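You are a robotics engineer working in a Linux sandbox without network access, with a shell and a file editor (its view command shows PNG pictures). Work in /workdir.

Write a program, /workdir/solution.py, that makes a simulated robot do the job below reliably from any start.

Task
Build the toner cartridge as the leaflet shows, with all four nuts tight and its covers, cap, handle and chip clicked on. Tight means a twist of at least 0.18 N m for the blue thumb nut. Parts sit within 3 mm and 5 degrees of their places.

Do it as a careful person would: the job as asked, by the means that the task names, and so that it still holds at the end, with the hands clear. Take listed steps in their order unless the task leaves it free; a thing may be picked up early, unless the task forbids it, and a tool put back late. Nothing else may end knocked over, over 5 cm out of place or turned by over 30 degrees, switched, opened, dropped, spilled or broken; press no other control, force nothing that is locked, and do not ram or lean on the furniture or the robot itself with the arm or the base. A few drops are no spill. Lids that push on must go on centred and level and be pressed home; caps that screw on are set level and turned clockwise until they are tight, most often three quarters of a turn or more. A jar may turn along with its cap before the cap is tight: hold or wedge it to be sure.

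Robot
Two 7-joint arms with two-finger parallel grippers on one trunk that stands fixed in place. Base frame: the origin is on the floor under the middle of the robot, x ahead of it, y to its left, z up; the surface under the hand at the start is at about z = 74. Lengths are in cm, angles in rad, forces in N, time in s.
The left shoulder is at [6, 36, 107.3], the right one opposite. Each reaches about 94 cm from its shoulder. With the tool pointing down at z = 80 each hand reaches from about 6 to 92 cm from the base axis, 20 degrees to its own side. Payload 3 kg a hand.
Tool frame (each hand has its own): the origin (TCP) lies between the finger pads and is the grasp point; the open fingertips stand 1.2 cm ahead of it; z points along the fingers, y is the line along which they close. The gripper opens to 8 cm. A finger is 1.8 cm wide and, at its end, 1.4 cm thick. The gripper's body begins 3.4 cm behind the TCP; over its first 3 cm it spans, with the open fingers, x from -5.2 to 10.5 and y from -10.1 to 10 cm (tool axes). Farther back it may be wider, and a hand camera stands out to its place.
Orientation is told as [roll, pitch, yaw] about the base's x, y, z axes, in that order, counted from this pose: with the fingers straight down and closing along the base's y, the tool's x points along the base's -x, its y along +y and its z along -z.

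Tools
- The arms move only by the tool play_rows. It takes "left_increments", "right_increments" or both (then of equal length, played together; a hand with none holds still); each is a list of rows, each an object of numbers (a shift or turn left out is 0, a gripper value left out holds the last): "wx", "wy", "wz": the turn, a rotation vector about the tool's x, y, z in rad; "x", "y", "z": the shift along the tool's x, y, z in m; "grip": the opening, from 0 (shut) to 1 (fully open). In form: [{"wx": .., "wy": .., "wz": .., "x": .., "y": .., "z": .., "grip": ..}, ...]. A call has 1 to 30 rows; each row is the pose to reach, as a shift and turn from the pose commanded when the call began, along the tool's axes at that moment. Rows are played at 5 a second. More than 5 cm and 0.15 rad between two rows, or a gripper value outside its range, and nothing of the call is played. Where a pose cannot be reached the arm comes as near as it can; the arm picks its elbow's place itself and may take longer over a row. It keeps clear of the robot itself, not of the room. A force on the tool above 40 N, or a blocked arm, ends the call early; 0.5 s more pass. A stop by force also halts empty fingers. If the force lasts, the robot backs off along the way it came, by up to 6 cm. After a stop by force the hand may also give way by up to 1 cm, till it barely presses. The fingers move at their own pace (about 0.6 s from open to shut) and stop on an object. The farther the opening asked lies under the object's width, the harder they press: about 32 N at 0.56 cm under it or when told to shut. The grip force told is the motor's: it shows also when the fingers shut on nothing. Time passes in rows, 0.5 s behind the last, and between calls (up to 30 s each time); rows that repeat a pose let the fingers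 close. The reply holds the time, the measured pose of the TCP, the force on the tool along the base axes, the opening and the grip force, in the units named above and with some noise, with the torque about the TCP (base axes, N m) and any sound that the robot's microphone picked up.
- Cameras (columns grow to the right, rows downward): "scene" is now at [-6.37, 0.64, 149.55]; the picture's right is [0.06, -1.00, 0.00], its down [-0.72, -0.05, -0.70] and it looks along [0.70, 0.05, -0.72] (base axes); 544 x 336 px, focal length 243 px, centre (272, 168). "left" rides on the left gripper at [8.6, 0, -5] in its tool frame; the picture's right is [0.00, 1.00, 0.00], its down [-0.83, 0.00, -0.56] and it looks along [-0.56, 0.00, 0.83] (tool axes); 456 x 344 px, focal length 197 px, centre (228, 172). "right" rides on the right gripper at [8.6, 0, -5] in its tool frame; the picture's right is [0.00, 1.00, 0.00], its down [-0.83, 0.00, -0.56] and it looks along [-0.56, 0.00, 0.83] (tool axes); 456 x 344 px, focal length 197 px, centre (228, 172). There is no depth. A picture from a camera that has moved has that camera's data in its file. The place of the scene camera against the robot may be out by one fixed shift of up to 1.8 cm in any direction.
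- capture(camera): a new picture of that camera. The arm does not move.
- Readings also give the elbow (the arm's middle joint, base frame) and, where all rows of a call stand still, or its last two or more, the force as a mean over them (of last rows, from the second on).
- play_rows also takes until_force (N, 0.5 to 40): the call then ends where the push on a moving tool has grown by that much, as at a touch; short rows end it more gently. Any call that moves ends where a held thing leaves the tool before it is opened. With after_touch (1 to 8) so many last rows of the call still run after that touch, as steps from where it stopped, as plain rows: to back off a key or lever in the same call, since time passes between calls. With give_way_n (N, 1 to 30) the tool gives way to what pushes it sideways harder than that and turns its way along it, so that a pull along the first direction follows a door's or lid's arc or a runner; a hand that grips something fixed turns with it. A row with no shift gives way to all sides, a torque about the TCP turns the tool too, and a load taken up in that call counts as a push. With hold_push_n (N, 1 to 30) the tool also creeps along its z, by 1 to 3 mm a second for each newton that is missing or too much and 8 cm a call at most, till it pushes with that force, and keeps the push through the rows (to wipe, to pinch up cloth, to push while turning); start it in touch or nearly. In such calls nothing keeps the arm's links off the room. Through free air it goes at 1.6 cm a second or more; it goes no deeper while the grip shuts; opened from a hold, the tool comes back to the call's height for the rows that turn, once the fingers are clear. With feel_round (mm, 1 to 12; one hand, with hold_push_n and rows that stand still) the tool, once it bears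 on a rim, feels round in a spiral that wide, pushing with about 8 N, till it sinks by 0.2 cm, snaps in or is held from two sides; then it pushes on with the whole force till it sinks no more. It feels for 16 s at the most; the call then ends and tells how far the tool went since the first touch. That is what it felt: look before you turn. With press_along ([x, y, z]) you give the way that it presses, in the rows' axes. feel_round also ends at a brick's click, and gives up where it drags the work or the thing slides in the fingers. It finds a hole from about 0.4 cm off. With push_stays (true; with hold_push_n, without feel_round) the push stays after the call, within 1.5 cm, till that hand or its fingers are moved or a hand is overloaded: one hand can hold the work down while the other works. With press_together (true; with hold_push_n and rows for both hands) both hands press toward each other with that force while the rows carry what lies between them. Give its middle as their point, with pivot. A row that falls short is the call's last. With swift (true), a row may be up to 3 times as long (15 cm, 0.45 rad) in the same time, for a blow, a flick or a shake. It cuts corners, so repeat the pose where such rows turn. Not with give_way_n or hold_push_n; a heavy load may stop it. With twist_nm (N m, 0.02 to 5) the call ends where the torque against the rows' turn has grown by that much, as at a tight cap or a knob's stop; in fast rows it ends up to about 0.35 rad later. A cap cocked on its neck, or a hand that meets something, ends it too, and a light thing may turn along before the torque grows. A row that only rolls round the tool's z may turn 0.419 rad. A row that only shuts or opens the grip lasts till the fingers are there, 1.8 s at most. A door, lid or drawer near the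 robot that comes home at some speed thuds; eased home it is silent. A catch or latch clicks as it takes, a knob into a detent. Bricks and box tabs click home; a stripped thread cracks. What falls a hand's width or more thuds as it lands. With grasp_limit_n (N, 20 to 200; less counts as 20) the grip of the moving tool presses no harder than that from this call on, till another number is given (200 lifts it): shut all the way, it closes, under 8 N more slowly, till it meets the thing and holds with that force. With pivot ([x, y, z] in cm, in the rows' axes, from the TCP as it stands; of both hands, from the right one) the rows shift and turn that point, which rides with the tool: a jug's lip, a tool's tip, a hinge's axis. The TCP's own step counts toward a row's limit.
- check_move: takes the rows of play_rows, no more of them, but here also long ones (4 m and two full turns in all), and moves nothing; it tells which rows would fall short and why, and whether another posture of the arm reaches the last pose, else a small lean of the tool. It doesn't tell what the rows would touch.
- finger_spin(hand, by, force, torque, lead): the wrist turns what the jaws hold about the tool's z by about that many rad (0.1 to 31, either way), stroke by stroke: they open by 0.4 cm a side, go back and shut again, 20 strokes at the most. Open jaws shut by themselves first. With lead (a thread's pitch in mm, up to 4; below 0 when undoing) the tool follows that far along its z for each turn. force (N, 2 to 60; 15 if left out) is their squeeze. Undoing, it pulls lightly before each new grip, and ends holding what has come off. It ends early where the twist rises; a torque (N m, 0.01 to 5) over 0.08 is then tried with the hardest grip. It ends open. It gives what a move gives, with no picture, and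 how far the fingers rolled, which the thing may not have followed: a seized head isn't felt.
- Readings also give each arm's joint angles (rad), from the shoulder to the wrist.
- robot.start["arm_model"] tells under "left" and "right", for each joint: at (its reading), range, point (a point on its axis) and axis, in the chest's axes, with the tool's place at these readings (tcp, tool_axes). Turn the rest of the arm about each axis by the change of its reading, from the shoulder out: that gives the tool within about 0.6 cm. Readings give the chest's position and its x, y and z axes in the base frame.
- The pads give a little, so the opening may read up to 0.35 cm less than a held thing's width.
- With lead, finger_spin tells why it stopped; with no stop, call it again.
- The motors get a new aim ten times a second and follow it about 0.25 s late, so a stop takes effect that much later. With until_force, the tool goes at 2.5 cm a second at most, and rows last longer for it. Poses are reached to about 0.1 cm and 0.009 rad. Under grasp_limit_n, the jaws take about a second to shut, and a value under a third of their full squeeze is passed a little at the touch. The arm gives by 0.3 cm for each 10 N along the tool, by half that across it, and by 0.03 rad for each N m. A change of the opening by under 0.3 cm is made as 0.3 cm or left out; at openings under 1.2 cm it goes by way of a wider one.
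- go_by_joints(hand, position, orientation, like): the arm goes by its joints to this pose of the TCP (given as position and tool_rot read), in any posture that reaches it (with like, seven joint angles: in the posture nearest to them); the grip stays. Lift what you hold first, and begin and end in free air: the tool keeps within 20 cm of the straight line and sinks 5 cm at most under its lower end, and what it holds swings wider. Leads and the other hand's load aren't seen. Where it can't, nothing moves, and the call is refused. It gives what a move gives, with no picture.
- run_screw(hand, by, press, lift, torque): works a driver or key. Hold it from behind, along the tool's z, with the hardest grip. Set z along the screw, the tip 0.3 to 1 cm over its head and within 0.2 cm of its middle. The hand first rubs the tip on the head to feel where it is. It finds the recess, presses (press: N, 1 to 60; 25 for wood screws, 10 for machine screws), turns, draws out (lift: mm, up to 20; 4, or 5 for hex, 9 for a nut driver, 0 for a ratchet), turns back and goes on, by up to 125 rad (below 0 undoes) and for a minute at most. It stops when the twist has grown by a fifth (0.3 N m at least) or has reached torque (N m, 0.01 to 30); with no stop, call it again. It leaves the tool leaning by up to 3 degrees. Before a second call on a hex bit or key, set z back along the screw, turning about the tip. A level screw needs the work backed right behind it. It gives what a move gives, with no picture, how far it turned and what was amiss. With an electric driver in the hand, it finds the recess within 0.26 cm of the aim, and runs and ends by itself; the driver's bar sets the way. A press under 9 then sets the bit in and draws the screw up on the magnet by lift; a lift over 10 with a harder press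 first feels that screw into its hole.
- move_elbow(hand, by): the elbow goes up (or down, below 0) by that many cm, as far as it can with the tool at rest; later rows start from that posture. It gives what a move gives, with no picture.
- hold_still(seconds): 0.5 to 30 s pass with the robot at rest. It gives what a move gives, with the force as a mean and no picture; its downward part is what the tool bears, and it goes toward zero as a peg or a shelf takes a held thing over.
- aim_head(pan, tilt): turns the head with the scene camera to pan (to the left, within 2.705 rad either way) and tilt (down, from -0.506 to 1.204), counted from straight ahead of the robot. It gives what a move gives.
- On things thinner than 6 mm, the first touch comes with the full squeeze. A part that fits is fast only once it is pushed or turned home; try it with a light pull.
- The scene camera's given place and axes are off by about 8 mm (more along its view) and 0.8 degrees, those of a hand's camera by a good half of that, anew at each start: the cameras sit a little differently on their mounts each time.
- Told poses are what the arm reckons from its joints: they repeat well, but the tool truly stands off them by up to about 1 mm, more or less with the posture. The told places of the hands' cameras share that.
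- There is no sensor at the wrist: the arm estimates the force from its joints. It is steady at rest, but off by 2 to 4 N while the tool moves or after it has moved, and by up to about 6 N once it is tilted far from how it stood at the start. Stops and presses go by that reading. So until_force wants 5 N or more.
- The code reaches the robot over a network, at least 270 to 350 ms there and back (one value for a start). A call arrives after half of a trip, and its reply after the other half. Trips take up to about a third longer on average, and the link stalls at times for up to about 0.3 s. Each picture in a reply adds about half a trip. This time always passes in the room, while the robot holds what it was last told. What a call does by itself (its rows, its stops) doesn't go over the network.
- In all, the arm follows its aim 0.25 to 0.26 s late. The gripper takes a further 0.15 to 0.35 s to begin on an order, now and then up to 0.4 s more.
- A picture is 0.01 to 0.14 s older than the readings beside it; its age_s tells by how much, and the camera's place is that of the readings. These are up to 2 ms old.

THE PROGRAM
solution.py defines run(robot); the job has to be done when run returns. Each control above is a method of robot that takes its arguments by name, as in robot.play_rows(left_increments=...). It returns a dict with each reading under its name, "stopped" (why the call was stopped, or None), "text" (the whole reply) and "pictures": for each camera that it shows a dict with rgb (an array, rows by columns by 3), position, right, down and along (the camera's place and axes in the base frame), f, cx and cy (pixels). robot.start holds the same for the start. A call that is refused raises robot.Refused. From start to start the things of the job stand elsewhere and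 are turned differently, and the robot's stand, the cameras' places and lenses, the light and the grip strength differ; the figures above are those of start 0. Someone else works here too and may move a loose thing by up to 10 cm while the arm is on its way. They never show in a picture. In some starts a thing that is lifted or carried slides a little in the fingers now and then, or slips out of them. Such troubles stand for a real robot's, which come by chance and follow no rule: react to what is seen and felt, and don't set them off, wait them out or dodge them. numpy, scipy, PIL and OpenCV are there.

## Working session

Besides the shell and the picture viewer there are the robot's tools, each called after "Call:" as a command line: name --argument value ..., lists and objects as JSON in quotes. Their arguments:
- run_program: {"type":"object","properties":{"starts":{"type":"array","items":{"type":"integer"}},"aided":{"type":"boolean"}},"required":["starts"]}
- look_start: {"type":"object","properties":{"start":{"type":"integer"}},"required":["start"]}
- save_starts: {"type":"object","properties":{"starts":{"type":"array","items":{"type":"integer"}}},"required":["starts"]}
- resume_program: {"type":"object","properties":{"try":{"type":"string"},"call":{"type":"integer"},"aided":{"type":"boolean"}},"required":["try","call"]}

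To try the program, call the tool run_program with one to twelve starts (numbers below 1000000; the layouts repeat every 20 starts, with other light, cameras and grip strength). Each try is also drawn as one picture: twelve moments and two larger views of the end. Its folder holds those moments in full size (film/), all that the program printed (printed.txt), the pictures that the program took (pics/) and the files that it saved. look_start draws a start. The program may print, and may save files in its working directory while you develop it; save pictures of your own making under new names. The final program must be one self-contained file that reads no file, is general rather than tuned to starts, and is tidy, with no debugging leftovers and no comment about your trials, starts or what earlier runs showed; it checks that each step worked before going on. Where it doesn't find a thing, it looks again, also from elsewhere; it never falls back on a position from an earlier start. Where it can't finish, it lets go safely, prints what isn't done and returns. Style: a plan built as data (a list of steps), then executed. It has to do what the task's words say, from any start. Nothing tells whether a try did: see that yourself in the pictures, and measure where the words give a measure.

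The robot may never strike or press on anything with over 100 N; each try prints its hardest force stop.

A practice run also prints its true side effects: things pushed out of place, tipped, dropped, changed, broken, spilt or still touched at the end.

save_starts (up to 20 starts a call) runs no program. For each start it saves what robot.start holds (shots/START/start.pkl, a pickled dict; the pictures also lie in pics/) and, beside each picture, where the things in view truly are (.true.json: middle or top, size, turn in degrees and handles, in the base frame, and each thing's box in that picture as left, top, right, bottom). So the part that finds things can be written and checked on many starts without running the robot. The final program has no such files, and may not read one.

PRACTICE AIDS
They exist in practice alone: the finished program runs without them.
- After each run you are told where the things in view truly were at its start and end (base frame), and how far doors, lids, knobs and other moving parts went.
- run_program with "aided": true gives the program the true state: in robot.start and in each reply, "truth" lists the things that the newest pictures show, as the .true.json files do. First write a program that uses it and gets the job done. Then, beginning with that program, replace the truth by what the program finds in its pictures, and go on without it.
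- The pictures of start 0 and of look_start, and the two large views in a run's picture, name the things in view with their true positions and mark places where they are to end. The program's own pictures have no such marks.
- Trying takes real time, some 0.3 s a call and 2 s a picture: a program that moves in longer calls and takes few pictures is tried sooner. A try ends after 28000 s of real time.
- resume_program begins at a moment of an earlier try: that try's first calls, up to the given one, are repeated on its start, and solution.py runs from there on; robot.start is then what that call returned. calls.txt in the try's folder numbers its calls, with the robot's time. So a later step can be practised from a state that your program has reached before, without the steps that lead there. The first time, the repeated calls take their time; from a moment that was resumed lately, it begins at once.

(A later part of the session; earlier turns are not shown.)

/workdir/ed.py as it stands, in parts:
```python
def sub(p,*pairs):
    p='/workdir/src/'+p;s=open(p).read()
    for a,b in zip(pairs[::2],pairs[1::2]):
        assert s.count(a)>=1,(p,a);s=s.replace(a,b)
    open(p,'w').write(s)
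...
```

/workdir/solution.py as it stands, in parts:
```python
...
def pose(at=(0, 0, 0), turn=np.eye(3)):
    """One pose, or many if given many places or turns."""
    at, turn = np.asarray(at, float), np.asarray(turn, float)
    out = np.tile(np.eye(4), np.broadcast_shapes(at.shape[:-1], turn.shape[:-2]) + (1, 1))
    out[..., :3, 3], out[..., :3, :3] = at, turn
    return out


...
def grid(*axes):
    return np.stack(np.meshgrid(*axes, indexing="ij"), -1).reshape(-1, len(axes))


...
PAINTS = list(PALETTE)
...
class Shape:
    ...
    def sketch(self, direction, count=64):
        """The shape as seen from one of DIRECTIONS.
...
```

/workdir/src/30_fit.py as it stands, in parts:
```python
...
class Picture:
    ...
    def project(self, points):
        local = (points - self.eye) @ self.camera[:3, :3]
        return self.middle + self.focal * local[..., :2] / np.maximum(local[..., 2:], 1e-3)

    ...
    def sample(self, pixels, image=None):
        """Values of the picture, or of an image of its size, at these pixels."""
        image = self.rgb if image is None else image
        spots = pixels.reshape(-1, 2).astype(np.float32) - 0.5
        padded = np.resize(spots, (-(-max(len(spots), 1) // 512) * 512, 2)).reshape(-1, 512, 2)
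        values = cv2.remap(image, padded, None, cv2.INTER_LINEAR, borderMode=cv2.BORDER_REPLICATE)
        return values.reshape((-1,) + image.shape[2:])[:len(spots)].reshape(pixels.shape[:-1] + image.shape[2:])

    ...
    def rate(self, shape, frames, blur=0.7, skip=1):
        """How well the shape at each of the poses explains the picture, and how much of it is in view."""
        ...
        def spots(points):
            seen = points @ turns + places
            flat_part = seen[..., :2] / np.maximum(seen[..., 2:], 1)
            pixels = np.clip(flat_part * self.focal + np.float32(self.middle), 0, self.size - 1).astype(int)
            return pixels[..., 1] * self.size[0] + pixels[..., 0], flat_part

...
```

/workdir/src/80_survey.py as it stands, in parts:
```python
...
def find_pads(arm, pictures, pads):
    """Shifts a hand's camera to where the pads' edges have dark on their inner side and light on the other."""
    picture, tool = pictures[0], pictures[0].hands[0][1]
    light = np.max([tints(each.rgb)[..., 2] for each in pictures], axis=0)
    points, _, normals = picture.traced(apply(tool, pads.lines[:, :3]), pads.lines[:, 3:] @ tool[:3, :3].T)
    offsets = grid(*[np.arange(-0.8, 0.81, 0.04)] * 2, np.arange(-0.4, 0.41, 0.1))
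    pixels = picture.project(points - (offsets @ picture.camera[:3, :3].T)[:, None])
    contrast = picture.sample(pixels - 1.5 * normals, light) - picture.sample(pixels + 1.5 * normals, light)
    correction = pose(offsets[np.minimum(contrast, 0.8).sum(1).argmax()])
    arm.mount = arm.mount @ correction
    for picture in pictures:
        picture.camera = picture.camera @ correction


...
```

```bash
cd /workdir && sed -n '/^class World/,/    def holds/p' solution.py; sed -n '/^class Picture/,/^def /p' solution.py
```

```text
class World:
    """The robot's two arms, and the things as they were last seen."""

    def __init__(self, robot):
        self.robot, news = robot, dict(robot.start)
        self.arms = self.left, self.right = [Arm(robot, name, news) for name in ("left", "right")]
        self.standing, self.loose, self.mounted, self.clicked = {}, [], {}, set()

    @property
    def clock(self):
        return self.left.news["clock"]

    @property
    def housing(self):
        return self.standing["housing"]

    @property
    def bodies(self):
        return list(self.standing.values()) + self.loose

    @property
    def plates(self):
        return [body for body in self.standing.values() if body.shape.paint == "slate"]

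    def others(self, *but):
        return [(body.shape, body.frame) for body in self.bodies if body not in but]

    def partner(self, arm):
        return self.right if arm is self.left else self.left

    def hand(self, arm):
        return hand_shape(arm.opening), arm.tool

    def assemble(self):
        """Makes the housing's shape that of all that is mounted so far."""
        self.housing.shape = housing_shape()
        for seat, height in self.mounted.items():
            self.housing.shape.add(KINDS[seat.name].shape, shift(z=height) @ seat.frame)

    # ---- moving

    def room_for(self, arm, opening=None):
        """A function that tells the room around the arm's hand, and what it holds, at a pose of the tool."""
        obstacles = Obstacles(self.others(arm.held) + [self.hand(self.partner(arm))])
        load = [(hand_shape(max(arm.opening, round(opening or 0, 1))), np.eye(4))]
        load += [(arm.held.shape, arm.in_hand)] if arm.held else []
        return lambda tool: min(obstacles.gap(shape, tool @ frame) for shape, frame in load)

    def travel(self, arm, goal, opening=None):
        """Takes the hand up, across and down to the goal, by the lowest way that keeps clear."""
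        if arm.pressing:
            arm.back_off()
        room, pace = self.room_for(arm, opening), 3.5 if arm.held else 4.5
        lowest = min(arm.aim[2, 3], goal[2, 3])
        ways = sorted(itertools.product(np.arange(0, 27, 1.5), (0, 8, 18)), key=sum)
        for rise, back in ways:
            up, over = (shift(z=max(lowest + rise - frame[2, 3], 0)) @ frame for frame in (arm.aim, goal))
            corners = [up, shift(-back) @ up, shift(-back) @ over, over] if back else [up, over]
            across = (frame for a, b in zip(corners, corners[1:]) for frame in arm.path(a, b, 3))
            if all(room(frame) > 1.3 for frame in itertools.chain((over, up), across)):
                legs = [(up, 2)] + [(corner, pace) for corner in corners[1:]] + [(goal, 2)]
                return arm.go(legs, opening)
        raise Trouble(f"there is no free way for the {arm.name} hand")

    def park(self, arm):
        if not alike(arm.aim, arm.home, 2, 0.1):
            self.travel(arm, arm.home)

    # ---- looking

    def look(self, arm):
        data = arm.call("capture", camera=arm.name)["pictures"][arm.name]
        if arm.cast is None:
            arm.cast = colour_cast(data["rgb"])
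        hands = [(hand_shape(arm.opening, False), arm.tool), self.hand(self.partner(arm))]
        return Picture(data, arm.tool @ arm.mount, arm.cast, hands)

    def view(self, arm, target, distance, yaw=0.0, pitch=0.0, aside=0.0):
        """A picture of the target, from as near to the given distance and side as the hand can go."""
        middle = arm.easiest_yaw(pose(target))
        tool = tool_at(target, middle + np.clip(wrap(yaw - middle), -2.4, 2.4), pitch)
        opening = None if arm.held else 8.0
        tool, room = tool @ pose(aside * Y - apply(arm.mount, distance * Z)), self.room_for(arm, opening)
        for _ in range(60):
            if arm.spare(tool) < 1.5:
                tool = pose(unit(arm.shoulder - tool[:3, 3])) @ tool
            elif room(tool) < 1.9:
                tool = shift(-0.5, 0, 1) @ tool
        with contextlib.suppress(Unreached):
            self.travel(arm, tool, opening)
        return self.look(arm)

    def nearer_arm(self, point):
        return min(self.arms, key=lambda arm: np.linalg.norm(arm.shoulder - point))

    def unclaimed(self, body, frames):
        """At which of the poses a body would not just be another of its kind, loose or mounted, seen anew."""
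        known = [other.frame for other in self.loose if other is not body and other.name == body.name]
        known += [self.housing.frame @ shift(z=height) @ seat.frame
                  for seat, height in self.mounted.items() if seat.name == body.name]
        middles = apply_each(frames, body.shape.middle[None])[:, 0]
        return np.all([body.shape.distance(apply(inverse(frame), middles)) > 0.35 for frame in known], axis=0)

    def vacancy(self, body):
        """A function that tells at which poses the body would not lie inside another."""
        solid = [(other.shape, inverse(levelled(other.frame) if other.name in STANDING else other.frame))
                 for other in self.bodies
                 if other is not body and (other.shape.paint == "slate") == (body.shape.paint == "slate")]
        probes = body.shape.middle + np.outer(np.linspace(-0.35, 0.35, 5) * np.ptp(body.shape.corners[:, 0]), X)
        if body.name in STANDING:
            probes[:, 1] = np.array([-0.35, 0.35, 0, -0.35, 0.35]) * np.ptp(body.shape.corners[:, 1])

        def vacant(frames):
            points = apply_each(frames, probes).reshape(-1, 3)
            if body.name in STANDING:
                points[:, 2] = TABLE + 0.2
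            inside = np.any([np.zeros(len(points))] + [s.distance(apply(back, points)) < 0.08 for s, back in solid], 0)
            return (inside.reshape(-1, 5).sum(1) < 2) & self.unclaimed(body, frames)
        return vacant

    def spot(self, pictures, body, spots, levels):
        """The likeliest body like this one that the pictures show over the spots, apart from those already known."""
        kind, others, vacant, leeway = KINDS[body.name], self.others(body), self.vacancy(body), self.leeway(body)
        found = []
        for rests in [kind.rests] if kind.small else [[rest] for rest in kind.rests]:
            frames = guesses(pictures, kind, body.shape, rests, spots, levels, vacant)
            level = pick_out(pictures, body.shape, frames, leeway, others, vacant, level=True)
            found += level
            if level and body.name not in STANDING:
                found += pick_out(pictures, body.shape, np.array([b.frame for b in level] * 3), leeway, others, vacant)
        return right_way_round(pictures, kind, likeliest(pictures, kind, found, leeway, others), others)

    @staticmethod
    def leeway(body):
        """The steps by which a search shifts and turns a guess."""
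        if body.name in STANDING:
            return np.array([1.2, 1.2, 0.3, 1e-4, 1e-4, 0.1])
        return KINDS[body.name].play(0.6, min(0.3, 1.0 / body.shape.radius))

    @staticmethod
    def adopt(body, found, enough=SEEN):
        """Takes over the pose of what was found, if that is convincing."""
        if found is None or found.merit < enough:
            return False
        body.frame, body.match, body.rating = found.frame, found.match, found.rating
        return True

    def stood(self, pictures, body, frame, reaches=(3, 2, 1.5, 1.5)):
        """A standing body, fitted to the pictures from about this pose."""
        found = Body(body.shape, levelled(frame), STANDING_PLAY)
        fit(pictures, [found], self.others(body), reaches)
        found.rating = rating(pictures, body.shape, found.frame[None])[0]
        return found

    def track(self, picture, body):
        """Corrects a standing body's pose by a close picture; returns whether it still is about where it was."""
        near = self.stood([picture], body, body.frame)
        starts = [body.frame @ shift(y=y) for y in (0, -0.2, 0.2)]
        wide = max((self.stood([picture], body, start, (8, 5, 3, 2, 1.5, 1.5)) for start in starts),
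                   key=lambda found: found.match)
        found = wide if wide.match > near.match + 0.02 else near
        return found.match > CRISP - 0.07 and alike(found.frame, body.frame, 0.7, 0.04) and self.adopt(body, found, 0)

    def refind_standing(self, pictures, body):
        frames = improve(pictures, body.shape, np.array([levelled(body.frame)] * 10), self.leeway(body), level=True)
        kept, best = (self.stood(pictures, body, frame, (6, 4, 3, 2, 1.5)) for frame in (body.frame, frames[0]))
        if max(kept.merit, best.merit) < SURE:
            spots = WORK_AREA[np.linalg.norm(WORK_AREA - body.centre[:2], axis=1) < 14]
            far = self.spot(pictures, body, spots, [KINDS[body.name].level])
            best = best_of([best, far and self.stood(pictures, body, far.frame)])
        found = best if best.merit > kept.merit + 0.03 else kept
        return found.match > CRISP and self.adopt(body, found, 0.8)

    def refind(self, pictures, body, enough=SEEN):
        """Finds a body again, where it was or some way off; returns whether the pictures show it."""
        if body.name in STANDING:
            return self.refind_standing(pictures, body)
        kind, others, leeway = KINDS[body.name], self.others(body), self.leeway(body)
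        kept = judged(pictures, body.shape, body.frame, 0.3 * leeway, others)
        found = [kept] + pick_out(pictures, body.shape, np.array([body.frame] * 10), leeway, others)
        kept, best = (likeliest(pictures, kind, bodies, 0.5 * leeway, others) for bodies in ([kept], found))
        if len(kind.rests) > 1 or best.merit < SURE:
            spots = WORK_AREA[np.linalg.norm(WORK_AREA - body.centre[:2], axis=1) < (4 if kept.merit > SEEN else 14)]
            levels = ANY_LEVEL if kept.merit < SEEN else [body.shape.lowest(body.frame) - TABLE]
            best = best_of([best, self.spot(pictures, body, spots, levels)])
        best = kept if kept.merit + (0.02 if kind.small else 0.1) > best.merit else best
        best = right_way_round(pictures, kind, best, others) if kind.dots else best
        return self.unclaimed(body, best.frame[None]).all() and self.adopt(body, best, enough)

    def follow(self, pictures, body):
        """Finds a loose body anew if the pictures show its place plainly, but not the body."""
        others, corners = self.others(body), apply(body.frame, body.shape.corners)
        if (any(picture.shows(corners).all() and picture.shows(body.centre[None], others)[0] for picture in pictures)
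                and judged(pictures, body.shape, body.frame, 0.3 * self.leeway(body), others).merit < SEEN):
            self.refind(pictures, body, CERTAIN)

    def oversee(self, arm):
        """Finds the housing anew, in a picture that shows all of it."""
        picture = self.view(arm, self.housing.centre, 25, 0, 0.3)
        if not self.refind([picture], self.housing):
            self.search(self.housing)

    def hover(self, arm, tool, opening):
        """Takes the hand to a pose given in the housing's frame, and sees from there where the housing is."""
        for again in (False, True):
            self.travel(arm, self.housing.frame @ tool, opening)
            if self.track(self.look(arm), self.housing) or again:
                return
            self.oversee(arm)

    def search(self, body):
        """Looks for a body all over the table, beginning where it was last seen.

        Only a certain find ends the search early; else the best counts, and a near one counts for more.
        """
        last, finds = np.r_[body.centre[:2], TABLE], []
        places = sorted(grid([56, 74], [-40, -14, 12, 38], [TABLE]), key=lambda place: math.dist(place, last))
        levels = [KINDS[body.name].level] if body.name in STANDING else ANY_LEVEL
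        for place in [last] + places:
            arm = self.nearer_arm(place)
            self.park(self.partner(arm))
            pictures = [self.view(arm, place, 27, 0, 0.3, aside) for aside in (-6, 6)]
            found = self.spot(pictures, body, WORK_AREA[np.abs(WORK_AREA - place[:2]).max(1) < 22], levels)
            if self.adopt(body, found, CERTAIN):
                return
            finds += [found] if found and found.merit > SEEN else []
        if not finds:
            raise Lost(f"the {body.name} is nowhere to be seen")
        self.adopt(body, max(finds, key=lambda found: found.merit - 0.005 * math.dist(found.centre, last)))

    def holds(self, pictures, arm, slides, doubt):
class Picture:
    """A picture, the pose of its camera (right, down, along), and the hands (shape, pose) in front of it."""

    def __init__(self, data, camera, cast, hands):
        self.camera, self.cast, self.hands = camera, cast, hands
        self.focal, self.middle = data["f"], np.array([data["cx"], data["cy"]])
        self.rgb = np.asarray(data["rgb"], np.float32)
        self.size = np.array(self.rgb.shape[1::-1])
        self.maps = {}

    @property
    def eye(self):
        return self.camera[:3, 3]

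    def project(self, points):
        local = (points - self.eye) @ self.camera[:3, :3]
        return self.middle + self.focal * local[..., :2] / np.maximum(local[..., 2:], 1e-3)

    def inside(self, pixels, border=3):
        return ((pixels > border) & (pixels < self.size - border)).all(-1)

    def shows(self, points, others=()):
        """Which points are in the picture and not behind a hand or another body."""
        shown = self.inside(self.project(points))
        for shape, frame in self.hands + list(others):
            back = inverse(frame)
            shown[shown] = ~shape.hides(apply(back, self.eye), apply(back, points[shown]), 0.08)
        return shown

    def sample(self, pixels, image=None):
        """Values of the picture, or of an image of its size, at these pixels."""
        image = self.rgb if image is None else image
        spots = pixels.reshape(-1, 2).astype(np.float32) - 0.5
        padded = np.resize(spots, (-(-max(len(spots), 1) // 512) * 512, 2)).reshape(-1, 512, 2)
        values = cv2.remap(image, padded, None, cv2.INTER_LINEAR, borderMode=cv2.BORDER_REPLICATE)
        return values.reshape((-1,) + image.shape[2:])[:len(spots)].reshape(pixels.shape[:-1] + image.shape[2:])

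    def evidence(self, blur):
        """For each pixel, spread by blur: how like each paint it is, the doubled angle of the edge
        there (two values), and whether it is free of the hands."""
        if not self.maps:
            tint = tints(self.rgb) - np.float32(self.cast)
            maps = []
            for a, b, stray, darkest, lightest in PALETTE.values():
                way, off = np.float32(b) - np.float32(a), tint[..., :2] - np.float32(a)
                off -= np.clip(off @ way / (way @ way), 0, 1)[..., None] * way
                shade = np.maximum(np.maximum(darkest - tint[..., 2], tint[..., 2] - lightest), 0)
                maps.append(1 / (1 + ((off ** 2).sum(-1) / (1.5 * stray) ** 2 + (shade / 0.15) ** 2) ** 2))
            smooth = cv2.GaussianBlur(np.sqrt(self.rgb + 10), (0, 0), 0.8)
            gx, gy = (cv2.Sobel(smooth, cv2.CV_32F, *order) / 8 for order in ((1, 0), (0, 1)))
            xx, yy, xy = (gx * gx).sum(2), (gy * gy).sum(2), (gx * gy).sum(2)
            maps += [(xx - yy) / (xx + yy + 0.15), 2 * xy / (xx + yy + 0.15)]
            self.maps[0] = np.stack(maps, -1).astype(np.float32)
        if blur not in self.maps:
            free = np.zeros(self.rgb.shape[:2], np.float32)
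            free[2:-2, 2:-2] = 1
            for shape, frame in self.hands:
                for box in shape.boxes:
                    corners = apply(frame, grid(*box.T))
                    if ((corners - self.eye) @ self.camera[:3, 2] > 1).all():
                        cv2.fillConvexPoly(free, cv2.convexHull(self.project(corners).astype(np.int32)), 0)
            spread = cv2.GaussianBlur(self.maps[0], (0, 0), blur)
            spread[..., -2:] *= math.hypot(1, blur / 1.5)
            self.maps[blur] = np.dstack([spread, free])
        return self.maps[blur]

    def rate(self, shape, frames, blur=0.7, skip=1):
        """How well the shape at each of the poses explains the picture, and how much of it is in view."""
        maps = self.evidence(blur).reshape(-1, len(PAINTS) + 3)
        local = (inverse(self.camera) @ frames).astype(np.float32)
        turns, places = local[:, :3, :3].transpose(0, 2, 1), local[:, None, :3, 3]
        eyes = -(turns @ places.transpose(0, 2, 1))[..., 0] - shape.middle
        used, index = np.unique((eyes @ DIRECTIONS.T).argmax(1), return_inverse=True)
        sketch = np.array([shape.sketch(direction)[::skip] for direction in used])[index]

        def spots(points):
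            seen = points @ turns + places
            flat_part = seen[..., :2] / np.maximum(seen[..., 2:], 1)
            pixels = np.clip(flat_part * self.focal + np.float32(self.middle), 0, self.size - 1).astype(int)
            return pixels[..., 1] * self.size[0] + pixels[..., 0], flat_part

        (skin, _), (edge, rays), (halo, _) = spots(sketch[..., :3]), spots(sketch[..., 4:7]), spots(sketch[..., 10:])
        ways = sketch[..., 7:10] @ turns
        dx, dy = np.moveaxis(unit(ways[..., :2] - rays * ways[..., 2:]), -1, 0)
        along_edge = np.maximum(maps[edge, -3] * (dy * dy - dx * dx) - maps[edge, -2] * 2 * dx * dy, -0.2)
        merit = ((maps[skin, sketch[..., 3].astype(int)] - 0.3) * maps[skin, -1]
                 + (0.1 - 0.6 * maps[halo, PAINTS.index(shape.paint)]) * maps[halo, -1]
                 + (along_edge - 0.2) * maps[edge, -1])
        return merit.mean(1), maps[skin, -1].mean(1)

    def edges_of(self, shape, frame, others=()):
        """The edge points of a body that should show, their pixels and the normals there."""
        eye = apply(inverse(frame), self.eye)
        points, tangents = shape.edges(eye)
        keep = self.inside(self.project(apply(frame, points)))
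        keep[keep] = ~shape.hides(eye, points[keep])
        keep[keep] = self.shows(apply(frame, points[keep]), others)
        return self.traced(apply(frame, points[keep]), tangents[keep] @ frame[:3, :3].T)

    def traced(self, points, tangents):
        """The edge points that are not seen end on, their pixels and the normals there."""
        across = np.linalg.norm(np.cross(unit(points - self.eye), tangents), axis=1) > 0.25
        points, tangents = points[across], tangents[across]
        pixels = self.project(points)
        return points, pixels, unit(self.project(points + 0.01 * tangents) - pixels)[:, ::-1] * [1, -1]

    def nearest_edges(self, pixels, normals, reach):
        """For each pixel, how far along its normal the likeliest edge lies, and its strength."""
        steps = np.arange(-reach - 1.0, reach + 1.01, 0.5)
        spots = pixels[:, None] + normals[:, None] * steps[:, None]
        sideways = (normals[:, ::-1] * [1, -1])[:, None]
        profile = sum(self.sample(spots + sideways * side) for side in (-0.8, 0, 0.8)) / 3
        slope = np.linalg.norm(ndimage.gaussian_filter1d(profile, 1.0, axis=1, order=1), axis=2) * 2
        left, centre, right = slope[:, :-2], slope[:, 1:-1], slope[:, 2:]
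        peak = (centre > left) & (centre >= right) & (centre > 0.2 * slope.max(1, keepdims=True))
        merit = peak * np.sqrt(centre) * np.exp(-(steps[1:-1] / reach) ** 2)
        rows, best = np.arange(len(pixels)), merit.argmax(1)
        a, b, c = left[rows, best], centre[rows, best], right[rows, best]
        offset = steps[1:-1][best] + 0.25 * (a - c) / np.minimum(a - 2 * b + c, -1e-6)
        found = merit[rows, best] > 0
        return np.where(found, offset, reach), b * found


@dataclass(eq=False)
class Body:
    """A shape at a pose. play: how far a fit may shift and turn it along its own axes."""
    shape: Shape
    frame: np.ndarray
    play: tuple = (1e-4,) * 6
    name: str = ""
    match: float = 0.0
    rating: float = 0.0

    @property
    def centre(self):
        return apply(self.frame, self.shape.middle)

    @property
    def merit(self):
        return self.match + self.rating


def fit(pictures, bodies, others=(), reaches=(3, 2, 1.5, 1.5), camera_play=(1e-5,) * 6, marks=None):
```

```bash
cd /workdir && cp -r src old/src_v2 && grep -n "evidence\|\.rate(\|rating(\|blur" solution.py && sed -n '/^def rating/,/^def likeliest/p' solution.py && grep -n "lru_cache\|functools.cache\|cached_property" -A2 solution.py && sed -n '/^PALETTE/,/^PAINTS/p' solution.py
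```

```text
473:    support = [ndimage.gaussian_filter(counts, blur)[tuple(((casts + tint + 0.8) * 100).astype(int).T)]
474:               for tint, blur in ((slate[:2], 1.5), (wood, 4))]
516:    def evidence(self, blur):
517:        """For each pixel, spread by blur: how like each paint it is, the doubled angle of the edge
532:        if blur not in self.maps:
540:            spread = cv2.GaussianBlur(self.maps[0], (0, 0), blur)
541:            spread[..., -2:] *= math.hypot(1, blur / 1.5)
542:            self.maps[blur] = np.dstack([spread, free])
543:        return self.maps[blur]
545:    def rate(self, shape, frames, blur=0.7, skip=1):
547:        maps = self.evidence(blur).reshape(-1, len(PAINTS) + 3)
854:    blur, least = (10, 0.05) if shape.paint == "slate" else (1.2, 0.3)
858:        seen = np.array([p.sample(p.project(points), p.evidence(blur)[..., [paint, -1]]) for p in pictures])
865:    frames = frames[np.argsort(-sum(picture.rate(shape, frames, 2.5, skip=3)[0] for picture in pictures))[:3000]]
871:def rating(pictures, shape, frames, blur=0.7):
873:    merits, shares = np.array([picture.rate(shape, frames, blur) for picture in pictures]).transpose(1, 0, 2)
886:        scale, blur = 0.1 ** (i / rounds), (2.5, 1.2, 0.7)[3 * i // rounds]
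892:        merits = rating(pictures, shape, tries, blur).reshape(-1, 32)
906:    body.rating = rating(pictures, shape, body.frame[None])[0]
1322:        found.rating = rating(pictures, body.shape, found.frame[None])[0]
1716:    white = np.array([p.sample(p.project(points), p.evidence(0.7)[..., PAINTS.index("white")]) for p in pictures])
1728:        best = frames[rating(pictures, body.shape, frames).argmax()]
2252:    world.mounted[seat] = max(heights[rating([picture], KINDS["nut"].shape, frames).argmax()], 0.0)
def rating(pictures, shape, frames, blur=0.7):
    """The mean rating of poses over the pictures, each counted by how much of the shape it shows."""
    merits, shares = np.array([picture.rate(shape, frames, blur) for picture in pictures]).transpose(1, 0, 2)
    return merits.sum(0) / np.maximum(shares.sum(0).max(), 1)


def improve(pictures, shape, frames, play, vacant=None, level=False, rounds=14):
    """Lets each guess wander, by ever smaller steps, to where it rates best; gives the best first.

    A level guess turns only about the vertical.
    """
    centre = shift(*shape.middle)
    for i in range(rounds):
        if not len(frames):
            break
        scale, blur = 0.1 ** (i / rounds), (2.5, 1.2, 0.7)[3 * i // rounds]
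        steps = RANDOM.normal(size=(len(frames), 32, 6)) * (RANDOM.random((len(frames), 32, 6)) < 0.45)
        steps[:, 0] = 0
        upright = steps[..., 3:4] * frames[:, None, 2, :3] * play[3:].max()
        steps = np.concatenate([steps[..., :3] * play[:3], upright if level else steps[..., 3:] * play[3:]], -1)
        tries = np.repeat(frames, 32, 0) @ centre @ untwist(steps.reshape(-1, 6) * scale) @ inverse(centre)
        merits = rating(pictures, shape, tries, blur).reshape(-1, 32)
        order = np.argsort(-merits.max(1))[:max(8, int(0.85 * len(frames)))]
        frames = tries.reshape(-1, 32, 4, 4)[order, merits.argmax(1)[order]]
        frames = frames[vacant(frames)] if vacant else frames
    return frames


def judged(pictures, shape, frame, play, others, level=False):
    """A Body fitted to the pictures from this pose, with its match and rating."""
    play = np.minimum(play, np.repeat((0.4, 0.15), 3))
    if level:
        play[3:] = np.maximum(play[3:] * np.abs(frame[2, :3]), 1e-4)
    body = Body(shape, frame, play)
    fit(pictures, [body], others)
    body.rating = rating(pictures, shape, body.frame[None])[0]
    return body


def pick_out(pictures, shape, frames, play, others, vacant=None, level=False):
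    """Improves guessed poses, and fits the best few that differ."""
    distinct = []
    for frame in improve(pictures, shape, frames, play, vacant, level):
        if len(distinct) < 4 and not any(alike(frame, other, 0.25, 0.08) for other in distinct):
            distinct.append(frame)
    return [judged(pictures, shape, frame, play, others, level) for frame in distinct]


def likeliest(pictures, kind, bodies, play, others):
263:    @functools.cached_property
264-    def corners(self):
265-        """The corners of its boxes and points on the rims of its rods."""
--
270:    @functools.cached_property
271-    def middle(self):
272-        return (self.corners.min(0) + self.corners.max(0)) / 2
--
274:    @functools.cached_property
275-    def radius(self):
276-        return float(np.linalg.norm(np.ptp(self.corners, axis=0))) / 2
--
443:@functools.lru_cache(maxsize=None)
444-def hand_shape(opening, whole=True):
445-    """A hand with its camera and wrist, or only what that camera sees of it, in the tool frame."""
PALETTE = {
    "slate": ((-0.07, 0.045), (-0.05, 0.025), 0.025, 3.9, 5.3),
    "black": ((0.01, -0.01), (0.13, -0.17), 0.032, 0.0, 4.5),
    "grey": ((0.0, 0.0), (0.02, -0.02), 0.02, 4.15, 5.0),
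    "white": ((0.025, -0.04), (0.055, -0.11), 0.028, 4.6, 6.0),
    "cream": ((0.05, -0.11), (0.085, -0.17), 0.025, 4.3, 5.6),
    "brown": ((0.25, -0.38), (0.36, -0.56), 0.04, 4.0, 5.1),
    "yellow": ((0.1, -0.45), (0.16, -0.95), 0.05, 4.0, 5.5),
    "teal": ((-0.3, -0.04), (-0.9, -0.08), 0.05, 3.5, 5.2),
    "orange": ((0.45, -0.42), (0.66, -0.95), 0.06, 3.8, 5.4),
    "blue": ((-0.22, 0.25), (-0.5, 0.5), 0.05, 3.4, 5.3),
    "red": ((0.55, -0.08), (1.1, -0.18), 0.08, 3.3, 5.2),
    "green": ((-0.25, -0.38), (-0.46, -0.72), 0.06, 3.5, 5.3),
    "circuit": ((-0.25, -0.2), (0.15, -0.6), 0.1, 2.5, 4.8),
}
PAINTS = list(PALETTE)
```

```bash
cd /workdir && sed -n 846,872p solution.py && sed -n 195,335p solution.py && sed -n 440,460p solution.py && cat ed.py build.py; grep -n "def evidence\|def rate\|def guesses\|def find_pads\|def find_leaflet" src/*.py
```

```text
def guesses(pictures, kind, shape, rests, spots, levels, vacant, count=40):
    """The likeliest poses of a thing that lies in one of the rests, on one of the levels, over one of the spots."""
    paint, radius = PAINTS.index(shape.paint), shape.radius
    own = shape.skin[shape.skin[:, 3] == paint, :3]
    anchor = np.r_[own[np.linalg.norm(own - shape.middle, axis=1).argmin()], 1]
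    yaws = spaced(0, math.pi if kind.twin and len(kind.rests) == 1 else 2 * math.pi, np.clip(1.2 / radius, 0.1, 0.5))
    turned = np.concatenate([spin(np.outer(yaws, Z)) @ kind.lying(rest) for rest in rests])
    turned[:, :2, 3] -= (turned @ anchor)[:, :2]
    blur, least = (10, 0.05) if shape.paint == "slate" else (1.2, 0.3)
    seeds = []
    for level in levels:
        points = np.c_[spots, np.full(len(spots), TABLE + level + (turned @ anchor)[:, 2].mean())]
        seen = np.array([p.sample(p.project(points), p.evidence(blur)[..., [paint, -1]]) for p in pictures])
        likely = (seen[..., 0] * seen[..., 1]).sum(0) >= least * seen[..., 1].sum(0)
        likely &= seen[..., 1].any(0) | (radius > 12) & np.any([p.inside(p.project(points)) for p in pictures], 0)
        seeds += [(x, y, TABLE + level) for x, y in spots[likely]]
    if not seeds:
        return np.zeros((0, 4, 4))
    frames = (pose(RANDOM.permutation(seeds)[:30000 // len(turned)])[:, None] @ turned).reshape(-1, 4, 4)
    frames = frames[np.argsort(-sum(picture.rate(shape, frames, 2.5, skip=3)[0] for picture in pictures))[:3000]]
    cells = np.c_[frames[:, :2, 3] / min(radius, 2.5), 2 * frames[:, :3, 0], 1.4 * frames[:, :3, 2]].round()
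    frames = frames[np.sort(np.unique(cells, axis=0, return_index=True)[1])]
    return frames[vacant(frames)][:count]


def rating(pictures, shape, frames, blur=0.7):
    """The mean rating of poses over the pictures, each counted by how much of the shape it shows."""
                self.line((x, y, zs[0]), (x, y, zs[1]))
        return self

    def rod(self, centre, axis, span, radius, rims=(0, 1), outlined=True, paint=None):
        centre, along = np.array(centre, float), np.eye(3)[axis]
        self.rods.append((centre, axis, sorted(span), radius, outlined))
        hoops = [(station, radius) for station in spaced(*sorted(span), self.step)]
        for station, size in hoops + list(itertools.product(span, spaced(0, radius, self.step))):
            self.coat(self.circle(centre + along * station, axis, size)[:, :3], paint)
        for end in rims:
            self.ring(centre + along * span[end], axis, radius)
        return self

    def add(self, other, frame):
        """Joins another shape to this one; the frame turns it by quarter turns about z only."""
        turn = frame[:3, :3].round()
        self.boxes = np.r_[self.boxes, np.sort(apply(frame, other.boxes), axis=1)]
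        for centre, axis, span, radius, outlined in other.rods:
            along = turn[:, axis]
            self.rods.append((apply(frame, centre), int(np.abs(along).argmax()),
                              sorted(np.multiply(span, along.sum())), radius, outlined))
        self.lines = np.r_[self.lines, np.c_[apply(frame, other.lines[:, :3]), other.lines[:, 3:] @ turn.T]]
        self.skin = np.r_[self.skin, np.c_[apply(frame, other.skin[:, :3]), other.skin[:, 3]]]
        return self

    def edges(self, eye):
        """Edge points and their directions, with the outlines of the rods as seen from eye."""
        lines = [self.lines]
        for centre, axis, span, radius, outlined in self.rods:
            along = np.eye(3)[axis]
            out = (eye - centre) * (1 - along)
            near = min(radius / max(np.linalg.norm(out), 1e-6), 1.0)
            stations = centre + np.outer(spaced(*span, min(self.step, max((span[1] - span[0]) / 7, 0.16))), along)
            for side in (-1, 1) if outlined else ():
                rim = near * unit(out) + side * math.sqrt(1 - near ** 2) * np.cross(along, unit(out))
                lines.append(np.c_[stations + radius * rim, np.tile(along, (len(stations), 1))])
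        return np.hsplit(np.concatenate(lines), 2)

    def hides(self, eye, points, grow=-0.03):
        """Which of the points lie behind this shape as seen from eye."""
        rays = points - eye
        rays = np.where(np.abs(rays) < 1e-9, 1e-9, rays)
        a = (self.boxes[:, 0] - grow - eye).T[..., None] / rays.T[:, None]
        b = (self.boxes[:, 1] + grow - eye).T[..., None] / rays.T[:, None]
        enter, leave = np.minimum(a, b).max(0), np.maximum(a, b).min(0)
        hidden = ((enter < leave) & (enter < 1) & (leave > 0)).any(0)
        for centre, axis, span, radius, _ in self.rods:
            across = 1 - np.eye(3)[axis]
            start, way = (eye - centre) * across, rays * across
            square = (way ** 2).sum(1) + 1e-12
            middle = -(way @ start) / square
            half = np.sqrt(np.maximum(middle ** 2 - (start @ start - (radius + grow) ** 2) / square, 0))
            ends = (centre[axis] + np.array([[span[0] - grow], [span[1] + grow]]) - eye[axis]) / rays[:, axis]
            enter, leave = np.maximum(middle - half, ends.min(0)), np.minimum(middle + half, ends.max(0))
            hidden |= (enter < leave) & (enter < 1) & (leave > 0)
        return hidden

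    def distance(self, points):
        """How far each point is from this shape; below zero inside it."""
        middles, halves = self.boxes.mean(1), (self.boxes[:, 1] - self.boxes[:, 0]) / 2
        gaps = [np.abs(points.T[:, None] - middles.T[..., None]) - halves.T[..., None]]
        for centre, axis, span, radius, _ in self.rods:
            offset = np.roll((points - centre).T, -axis, 0)
            axial = np.abs(offset[0] - (span[0] + span[1]) / 2) - (span[1] - span[0]) / 2
            gaps.append(np.array([np.hypot(offset[1], offset[2]) - radius, axial, np.minimum(axial, 0)])[:, None])
        gaps = np.concatenate(gaps, 1)
        return (np.sqrt((np.maximum(gaps, 0) ** 2).sum(0)) + np.minimum(gaps.max(0), 0)).min(0)

    def corners(self):
        """The corners of its boxes and points on the rims of its rods."""
        rims = [self.circle(centre + np.eye(3)[axis] * end, axis, radius)[:, :3]
                for centre, axis, span, radius, _ in self.rods for end in span]
        return np.concatenate([grid(*box.T) for box in self.boxes] + rims)

    def middle(self):
        return (self.corners.min(0) + self.corners.max(0)) / 2

    def radius(self):
        return float(np.linalg.norm(np.ptp(self.corners, axis=0))) / 2

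    def lowest(self, frames):
        """The height of its lowest point, at one pose or at many."""
        return (frames[..., 2, :3] @ self.corners.T).min(-1) + frames[..., 2, 3]

    def sketch(self, direction, count=64):
        """The shape as seen from one of DIRECTIONS.

        Gives points on its skin with their paints, points on its edges with their directions, and
        points just outside its outline.
        """
        if direction not in self.sketches:
            view = DIRECTIONS[direction]
            eye = self.middle + 60 * view
            skin = self.skin[RANDOM.permutation(len(self.skin))[:12 * count]]
            skin = skin[~self.hides(eye, skin[:, :3])]
            around = 0.4 * self.step * unit(np.cross(view, DIRECTIONS[some(6, 64)] + 0.01))
            inner = np.all([self.hides(eye, eye + 2 * (skin[:, :3] + off - eye), 0) for off in around], axis=0)
            skin = skin[inner] if inner.sum() > 8 else skin
            points, ways = self.edges(eye)
            shown = ~self.hides(eye, points) & (np.abs(ways @ view) < 0.95)
            points, ways = points[shown], ways[shown]
            rarity = (np.abs(ways @ ways[some(40, len(ways))].T) > 0.9).sum(1).clip(2) ** -0.6
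            drawn = np.searchsorted(np.cumsum(rarity), spaced(0, rarity.sum(), rarity.sum() / (3 * count)))
            points, ways = points[drawn], ways[drawn]
            across = unit(np.cross(ways, view)) * min(1.2 * self.step, 0.6)
            halo = np.r_[points + across, points - across]
            halo = halo[~self.hides(eye, eye + 2 * (halo - eye), 0.5 * min(self.step, 0.5))]
            edges = some(count, len(points))
            self.sketches[direction] = np.c_[skin[some(count, len(skin))], points[edges], ways[edges],
                                             halo[some(count, len(halo))]].astype(np.float32)
        return self.sketches[direction]


# ---------------------------------------------------------------- the things

TABLE, TABLE_EDGE, PLATE, RAIL, NOTCH, TIP = 74.0, 46.0, 0.58, 1.5, 2.6, 1.22
WALL, END_WALL = 3.6, 3.8
STUD_X, PIN_X, HOPPER_X, BAR_HOLES = -2.34, 7.05, -5.27, (-2.65, 6.74)
SLOTS = {"auger": (-5.245, 1.6), "supply": (-0.437, 1.67), "developer": (1.463, 2.06),
         "drum": (3.815, 1.9), "charge": (5.765, 2.46)}


def housing_shape():
    """x points to the rear, y to the left; the origin is under the middle of the box."""
    shape = Shape().box((-7.84, 7.84), (-14, 14), (0.06, 0.3), edges=None).loop((-7.84, 7.84), (-14, 14), 0.06)
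    for xs in ((-7.84, -7.27), (-3.23, -1.49), (6.88, 7.84)):
        shape.box(xs, (-12.6, 12.6), (0, WALL - 0.03), edges="top")
    cuts = [-7.84] + [x + side for x, _ in SLOTS.values() for side in (-0.345, 0.345)] + [7.84]
    for side in (-1, 1):
        ys = (side * 12.6, side * 14)
        for front, rear in zip(cuts[::2], cuts[1::2]):
            shape.box((front, rear), ys, (0, END_WALL - 0.2), edges=None)
            shape.box((front + 0.185 * (front > -7), rear - 0.185 * (rear < 7)), ys, (3.5, END_WALL), edges="top")
        for x in cuts:
            shape.line((x, ys[1], 0 if abs(x) > 7 else 2.4), (x, ys[1], END_WALL - 0.2))
        for x, bottom in SLOTS.values():
            shape.box((x - 0.345, x + 0.345), ys, (0, bottom), edges=None)
        shape.box((2.3, 2.9), (side * 12.15, side * 12.6), (0, WALL), edges=None)
    return shape


@functools.lru_cache(maxsize=None)
def hand_shape(opening, whole=True):
    """A hand with its camera and wrist, or only what that camera sees of it, in the tool frame."""
    shape = Shape("black", 1.0).box((-2.1, 2.1), (-10.3, 10.3), (-5.5, -3.3))
    for side in (-1, 1):
        inner = side * opening / 2
        shape.box((-0.9, 0.9), (inner, inner + side * 1.4), (-0.6, TIP), edges=None)
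        shape.box((-1.0, 1.0), (inner + side * 0.8, inner + side * 2.0), (-1.4, -0.6), edges=None)
        shape.box((-1.1, 1.1), (inner + side * 0.8, inner + side * 2.6), (-3.6, -1.4), edges=None)
    if whole:
        shape.box((-2.1, 2.1), (-10.3, 10.3), (-10.5, -5.5)).box((-5.35, 0), (-1.8, 1.8), (-8.5, -4.45))
        shape.box((2, 11.15), (-1.5, 1.5), (-8.5, -4.75)).rod((0, 0, 0), 2, (-26, -10.5), 5.2, rims=())
    return shape


# ---------------------------------------------------------------- fitting shapes to pictures

def tints(rgb):
def sub(p,*pairs):
    p='/workdir/src/'+p;s=open(p).read()
    for a,b in zip(pairs[::2],pairs[1::2]):
        assert s.count(a)>=1,(p,a);s=s.replace(a,b)
    open(p,'w').write(s)
def cut(p,a,b,new):
    p='/workdir/src/'+p;s=open(p).read();i=s.index(a);j=s.index(b,i+1) if b else len(s)
    open(p,'w').write(s[:i]+new+s[j:])
import sys,glob,os
src=''.join(open(f).read() for f in sorted(glob.glob('/workdir/src/[0-9]*.py')))
for t in sys.argv[1:]: src+='\n\n'+open(t).read()
open('/workdir/solution.py','w').write(src);compile(src,'solution.py','exec');print(len(src.splitlines()),'lines')
src/30_fit.py:61:    def evidence(self, blur):
src/30_fit.py:90:    def rate(self, shape, frames, blur=0.7, skip=1):
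src/45_search.py:5:def guesses(pictures, kind, shape, rests, spots, levels, vacant, count=40):
src/80_survey.py:24:def find_pads(arm, pictures, pads):
src/80_survey.py:38:def find_leaflet(world, pictures):
```

```bash
cd /workdir && python3 - <<'EOF'
from ed import *
sub('30_fit.py',
"        image = self.rgb if image is None else image\n",
"        image = self.rgb if image is None else np.asarray(image, np.float32)\n",
"            self.maps[0] = np.stack(maps, -1).astype(np.float32)\n",
"            self.maps[0] = np.stack(maps, -1).astype(np.float16)\n",
"            spread = cv2.GaussianBlur(self.maps[0], (0, 0), blur)\n",
"            spread = cv2.GaussianBlur(self.maps[0].astype(np.float32), (0, 0), blur)\n",
"            self.maps[blur] = np.dstack([spread, free])\n",
"            self.maps[blur] = np.dstack([spread, free]).astype(np.float16)\n",
"""        (skin, _), (edge, rays), (halo, _) = spots(""",
"""        def at(pixels, layer):
            return maps[pixels, layer].astype(np.float32)

        (skin, _), (edge, rays), (halo, _) = spots(""",
"""        along_edge = np.maximum(maps[edge, -3] * (dy * dy - dx * dx) - maps[edge, -2] * 2 * dx * dy, -0.2)
        merit = ((maps[skin, sketch[..., 3].astype(int)] - 0.3) * maps[skin, -1]
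                 + (0.1 - 0.6 * maps[halo, PAINTS.index(shape.paint)]) * maps[halo, -1]
                 + (along_edge - 0.2) * maps[edge, -1])
        return merit.mean(1), maps[skin, -1].mean(1)
""",
"""        along_edge = np.maximum(at(edge, -3) * (dy * dy - dx * dx) - at(edge, -2) * 2 * dx * dy, -0.2)
        in_view = at(skin, -1)
        merit = ((at(skin, sketch[..., 3].astype(int)) - 0.3) * in_view
                 + (0.1 - 0.6 * at(halo, PAINTS.index(shape.paint))) * at(halo, -1)
                 + (along_edge - 0.2) * at(edge, -1))
        return merit.mean(1), in_view.mean(1)
""")
sub('45_search.py',
"def guesses(pictures,",
'''def in_batches(function, items, size=1500):
    """The function's values for all the items, reckoned a few at a time to spare memory."""
    return np.concatenate([function(items[first:first + size]) for first in range(0, max(len(items), 1), size)])


def guesses(pictures,''',
"    frames = frames[np.argsort(-sum(picture.rate(shape, frames, 2.5, skip=3)[0] for picture in pictures))[:3000]]\n",
"    merits = in_batches(lambda batch: sum(p.rate(shape, batch, 2.5, skip=3)[0] for p in pictures), frames)\n"
"    frames = frames[np.argsort(-merits)[:3000]]\n")
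sub('80_survey.py',
"""    offsets = grid(*[np.arange(-0.8, 0.81, 0.04)] * 2, np.arange(-0.4, 0.41, 0.1))
    pixels = picture.project(points - (offsets @ picture.camera[:3, :3].T)[:, None])
    contrast = picture.sample(pixels - 1.5 * normals, light) - picture.sample(pixels + 1.5 * normals, light)
    correction = pose(offsets[np.minimum(contrast, 0.8).sum(1).argmax()])
    arm.mount = arm.mount @ correction
    for picture in pictures:
        picture.camera = picture.camera @ correction
""",
"""
    def contrast(shifts):
        pixels = picture.project(points - (shifts @ picture.camera[:3, :3].T)[:, None])
        steps = picture.sample(pixels - 1.5 * normals, light) - picture.sample(pixels + 1.5 * normals, light)
        return np.minimum(steps, 0.8).sum(1)

    offsets = grid(*[np.arange(-0.8, 0.81, 0.04)] * 2, np.arange(-0.4, 0.41, 0.1))
    correction = pose(offsets[in_batches(contrast, offsets).argmax()])
    arm.mount = arm.mount @ correction
    for each in pictures:
        each.camera = each.camera @ correction
""")
EOF
python3 build.py && diff old/clean_v2.py solution.py; (timeout 280 python3 v/mem.py 2013 > v/m13b.txt 2>&1 &) ; timeout 280 python3 v/mem.py 2000 > v/m00b.txt 2>&1; sleep 3; cat v/m13b.txt v/m00b.txt
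```

```text
2385 lines
510c510
<         image = self.rgb if image is None else image
---
>         image = self.rgb if image is None else np.asarray(image, np.float32)
531c531
<             self.maps[0] = np.stack(maps, -1).astype(np.float32)
---
>             self.maps[0] = np.stack(maps, -1).astype(np.float16)
540c540
<             spread = cv2.GaussianBlur(self.maps[0], (0, 0), blur)
---
>             spread = cv2.GaussianBlur(self.maps[0].astype(np.float32), (0, 0), blur)
542c542
<             self.maps[blur] = np.dstack([spread, free])
---
>             self.maps[blur] = np.dstack([spread, free]).astype(np.float16)
559a560,562
>         def at(pixels, layer):
>             return maps[pixels, layer].astype(np.float32)
> 
563,567c566,571
<         along_edge = np.maximum(maps[edge, -3] * (dy * dy - dx * dx) - maps[edge, -2] * 2 * dx * dy, -0.2)
<         merit = ((maps[skin, sketch[..., 3].astype(int)] - 0.3) * maps[skin, -1]
<                  + (0.1 - 0.6 * maps[halo, PAINTS.index(shape.paint)]) * maps[halo, -1]
<                  + (along_edge - 0.2) * maps[edge, -1])
<         return merit.mean(1), maps[skin, -1].mean(1)
---
>         along_edge = np.maximum(at(edge, -3) * (dy * dy - dx * dx) - at(edge, -2) * 2 * dx * dy, -0.2)
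>         in_view = at(skin, -1)
>         merit = ((at(skin, sketch[..., 3].astype(int)) - 0.3) * in_view
>                  + (0.1 - 0.6 * at(halo, PAINTS.index(shape.paint))) * at(halo, -1)
>                  + (along_edge - 0.2) * at(edge, -1))
>         return merit.mean(1), in_view.mean(1)
845a850,854
> def in_batches(function, items, size=1500):
>     """The function's values for all the items, reckoned a few at a time to spare memory."""
>     return np.concatenate([function(items[first:first + size]) for first in range(0, max(len(items), 1), size)])
> 
> 
865c874,875
<     frames = frames[np.argsort(-sum(picture.rate(shape, frames, 2.5, skip=3)[0] for picture in pictures))[:3000]]
---
>     merits = in_batches(lambda batch: sum(p.rate(shape, batch, 2.5, skip=3)[0] for p in pictures), frames)
>     frames = frames[np.argsort(-merits)[:3000]]
1700a1711,1716
> 
>     def contrast(shifts):
>         pixels = picture.project(points - (shifts @ picture.camera[:3, :3].T)[:, None])
>         steps = picture.sample(pixels - 1.5 * normals, light) - picture.sample(pixels + 1.5 * normals, light)
>         return np.minimum(steps, 0.8).sum(1)
> 
1702,1704c1718
<     pixels = picture.project(points - (offsets @ picture.camera[:3, :3].T)[:, None])
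<     contrast = picture.sample(pixels - 1.5 * normals, light) - picture.sample(pixels + 1.5 * normals, light)
<     correction = pose(offsets[np.minimum(contrast, 0.8).sum(1).argmax()])
---
>     correction = pose(offsets[in_batches(contrast, offsets).argmax()])
1706,1707c1720,1721
<     for picture in pictures:
<         picture.camera = picture.camera @ correction
---
>     for each in pictures:
>         each.camera = each.camera @ correction
after import 106
  guesses 106 -> 155 now 148
  guesses 155 -> 188 now 169
  rating 188 -> 235 now 208
  improve 188 -> 240 now 218
  rating 240 -> 267 now 267
  rating 267 -> 281 now 259
  rating 281 -> 291 now 268
  improve 240 -> 291 now 268
find the parts cpu 30 peak 291 now 196
end: cpu 31 peak 291 now 219 [('housing', [73.2, 4.3, 76.8], np.float32(2.03)), ('rack', [64.9, 35.9, 75.4], np.float32(1.86)), ('mat', [54.4, 3.7, 74.2], np.float32(1.78)), ('tray', [64.9, -27.3, 74.7], np.float32(1.34)), ('leaflet', [93.9, 4.2, 86.8], 0.0), ('drum', [65.4, 30.7, 76.5], np.float32(1.83)), ('supply', [64.6, 41.2, 76.4], np.float32(0.96)), ('developer', [65.0, 36.1, 76.5], np.float32(1.39)), ('charge', [65.7, 25.3, 76.5], np.float32(1.6)), ('auger', [64.2, 46.4, 76.4], np.float32(0.65)), ('guard', [62.8, -24.6, 76.5], np.float32(2.15)), ('metering', [64.9, -32.5, 75.9], np.float32(1.92)), ('lid', [64.9, -17.3, 76.3], np.float32(1.97)), ('bar', [57.0, -38.0, 76.1], np.float32(2.08)), ('bar', [72.8, -38.0, 76.1], np.float32(1.96)), ('cap', [52.3, -9.8, 75.2], np.float32(2.14)), ('handle', [51.5, 3.7, 75.8], np.float32(1.75)), ('nut', [57.4, 6.7, 75.3], np.float32(2.08)), ('nut', [52.7, -3.2, 75.2], np.float32(2.04)), ('nut', [57.4, -5.3, 75.2], np.float32(2.02)), ('nut', [55.6, 17.6, 75.2], np.float32(2.01)), ('chip', [55.6, 10.8, 75.1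], np.float32(1.84))]
after import 106
  guesses 106 -> 155 now 148
  guesses 155 -> 186 now 168
  rating 187 -> 228 now 206
  rating 233 -> 242 now 220
  improve 187 -> 242 now 220
  rating 242 -> 269 now 269
  rating 269 -> 283 now 260
  rating 283 -> 292 now 270
  improve 242 -> 292 now 270
find the parts cpu 30 peak 292 now 231
set the housing within reach cpu 30 peak 292 now 231
end: cpu 31 peak 292 now 231 [('housing', [71.4, 7.8, 76.8], np.float32(2.05)), ('rack', [64.7, 40.9, 75.4], np.float32(1.91)), ('mat', [54.1, 8.9, 74.3], np.float32(1.88)), ('tray', [63.6, -24.7, 74.7], np.float32(1.37)), ('leaflet', [92.6, 7.9, 86.8], 0.0), ('drum', [65.2, 35.6, 76.6], np.float32(1.71)), ('supply', [64.4, 46.1, 76.4], np.float32(0.95)), ('developer', [64.8, 41.0, 76.5], np.float32(1.25)), ('charge', [65.5, 30.3, 76.6], np.float32(1.74)), ('auger', [64.1, 51.3, 76.5], np.float32(0.67)), ('guard', [63.4, -22.5, 76.5], np.float32(2.11)), ('metering', [64.0, -29.8, 75.8], np.float32(2.05)), ('lid', [62.9, -14.6, 76.3], np.float32(2.03)), ('bar', [56.4, -35.9, 76.0], np.float32(2.0)), ('bar', [72.3, -34.8, 75.9], np.float32(1.95)), ('cap', [52.0, 5.7, 75.2], np.float32(2.18)), ('handle', [51.1, 21.9, 75.4], np.float32(1.81)), ('nut', [51.7, 0.2, 75.3], np.float32(2.07)), ('nut', [57.1, 11.9, 75.3], np.float32(2.08)), ('nut', [57.2, 17.9, 75.3], np.float32(2.09)), ('nut', [58.7, 6.4, 75.2], np.float32(2.07)), ('chip', [48.8, 15.0, 75.2], np.float32(1.67))]
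```

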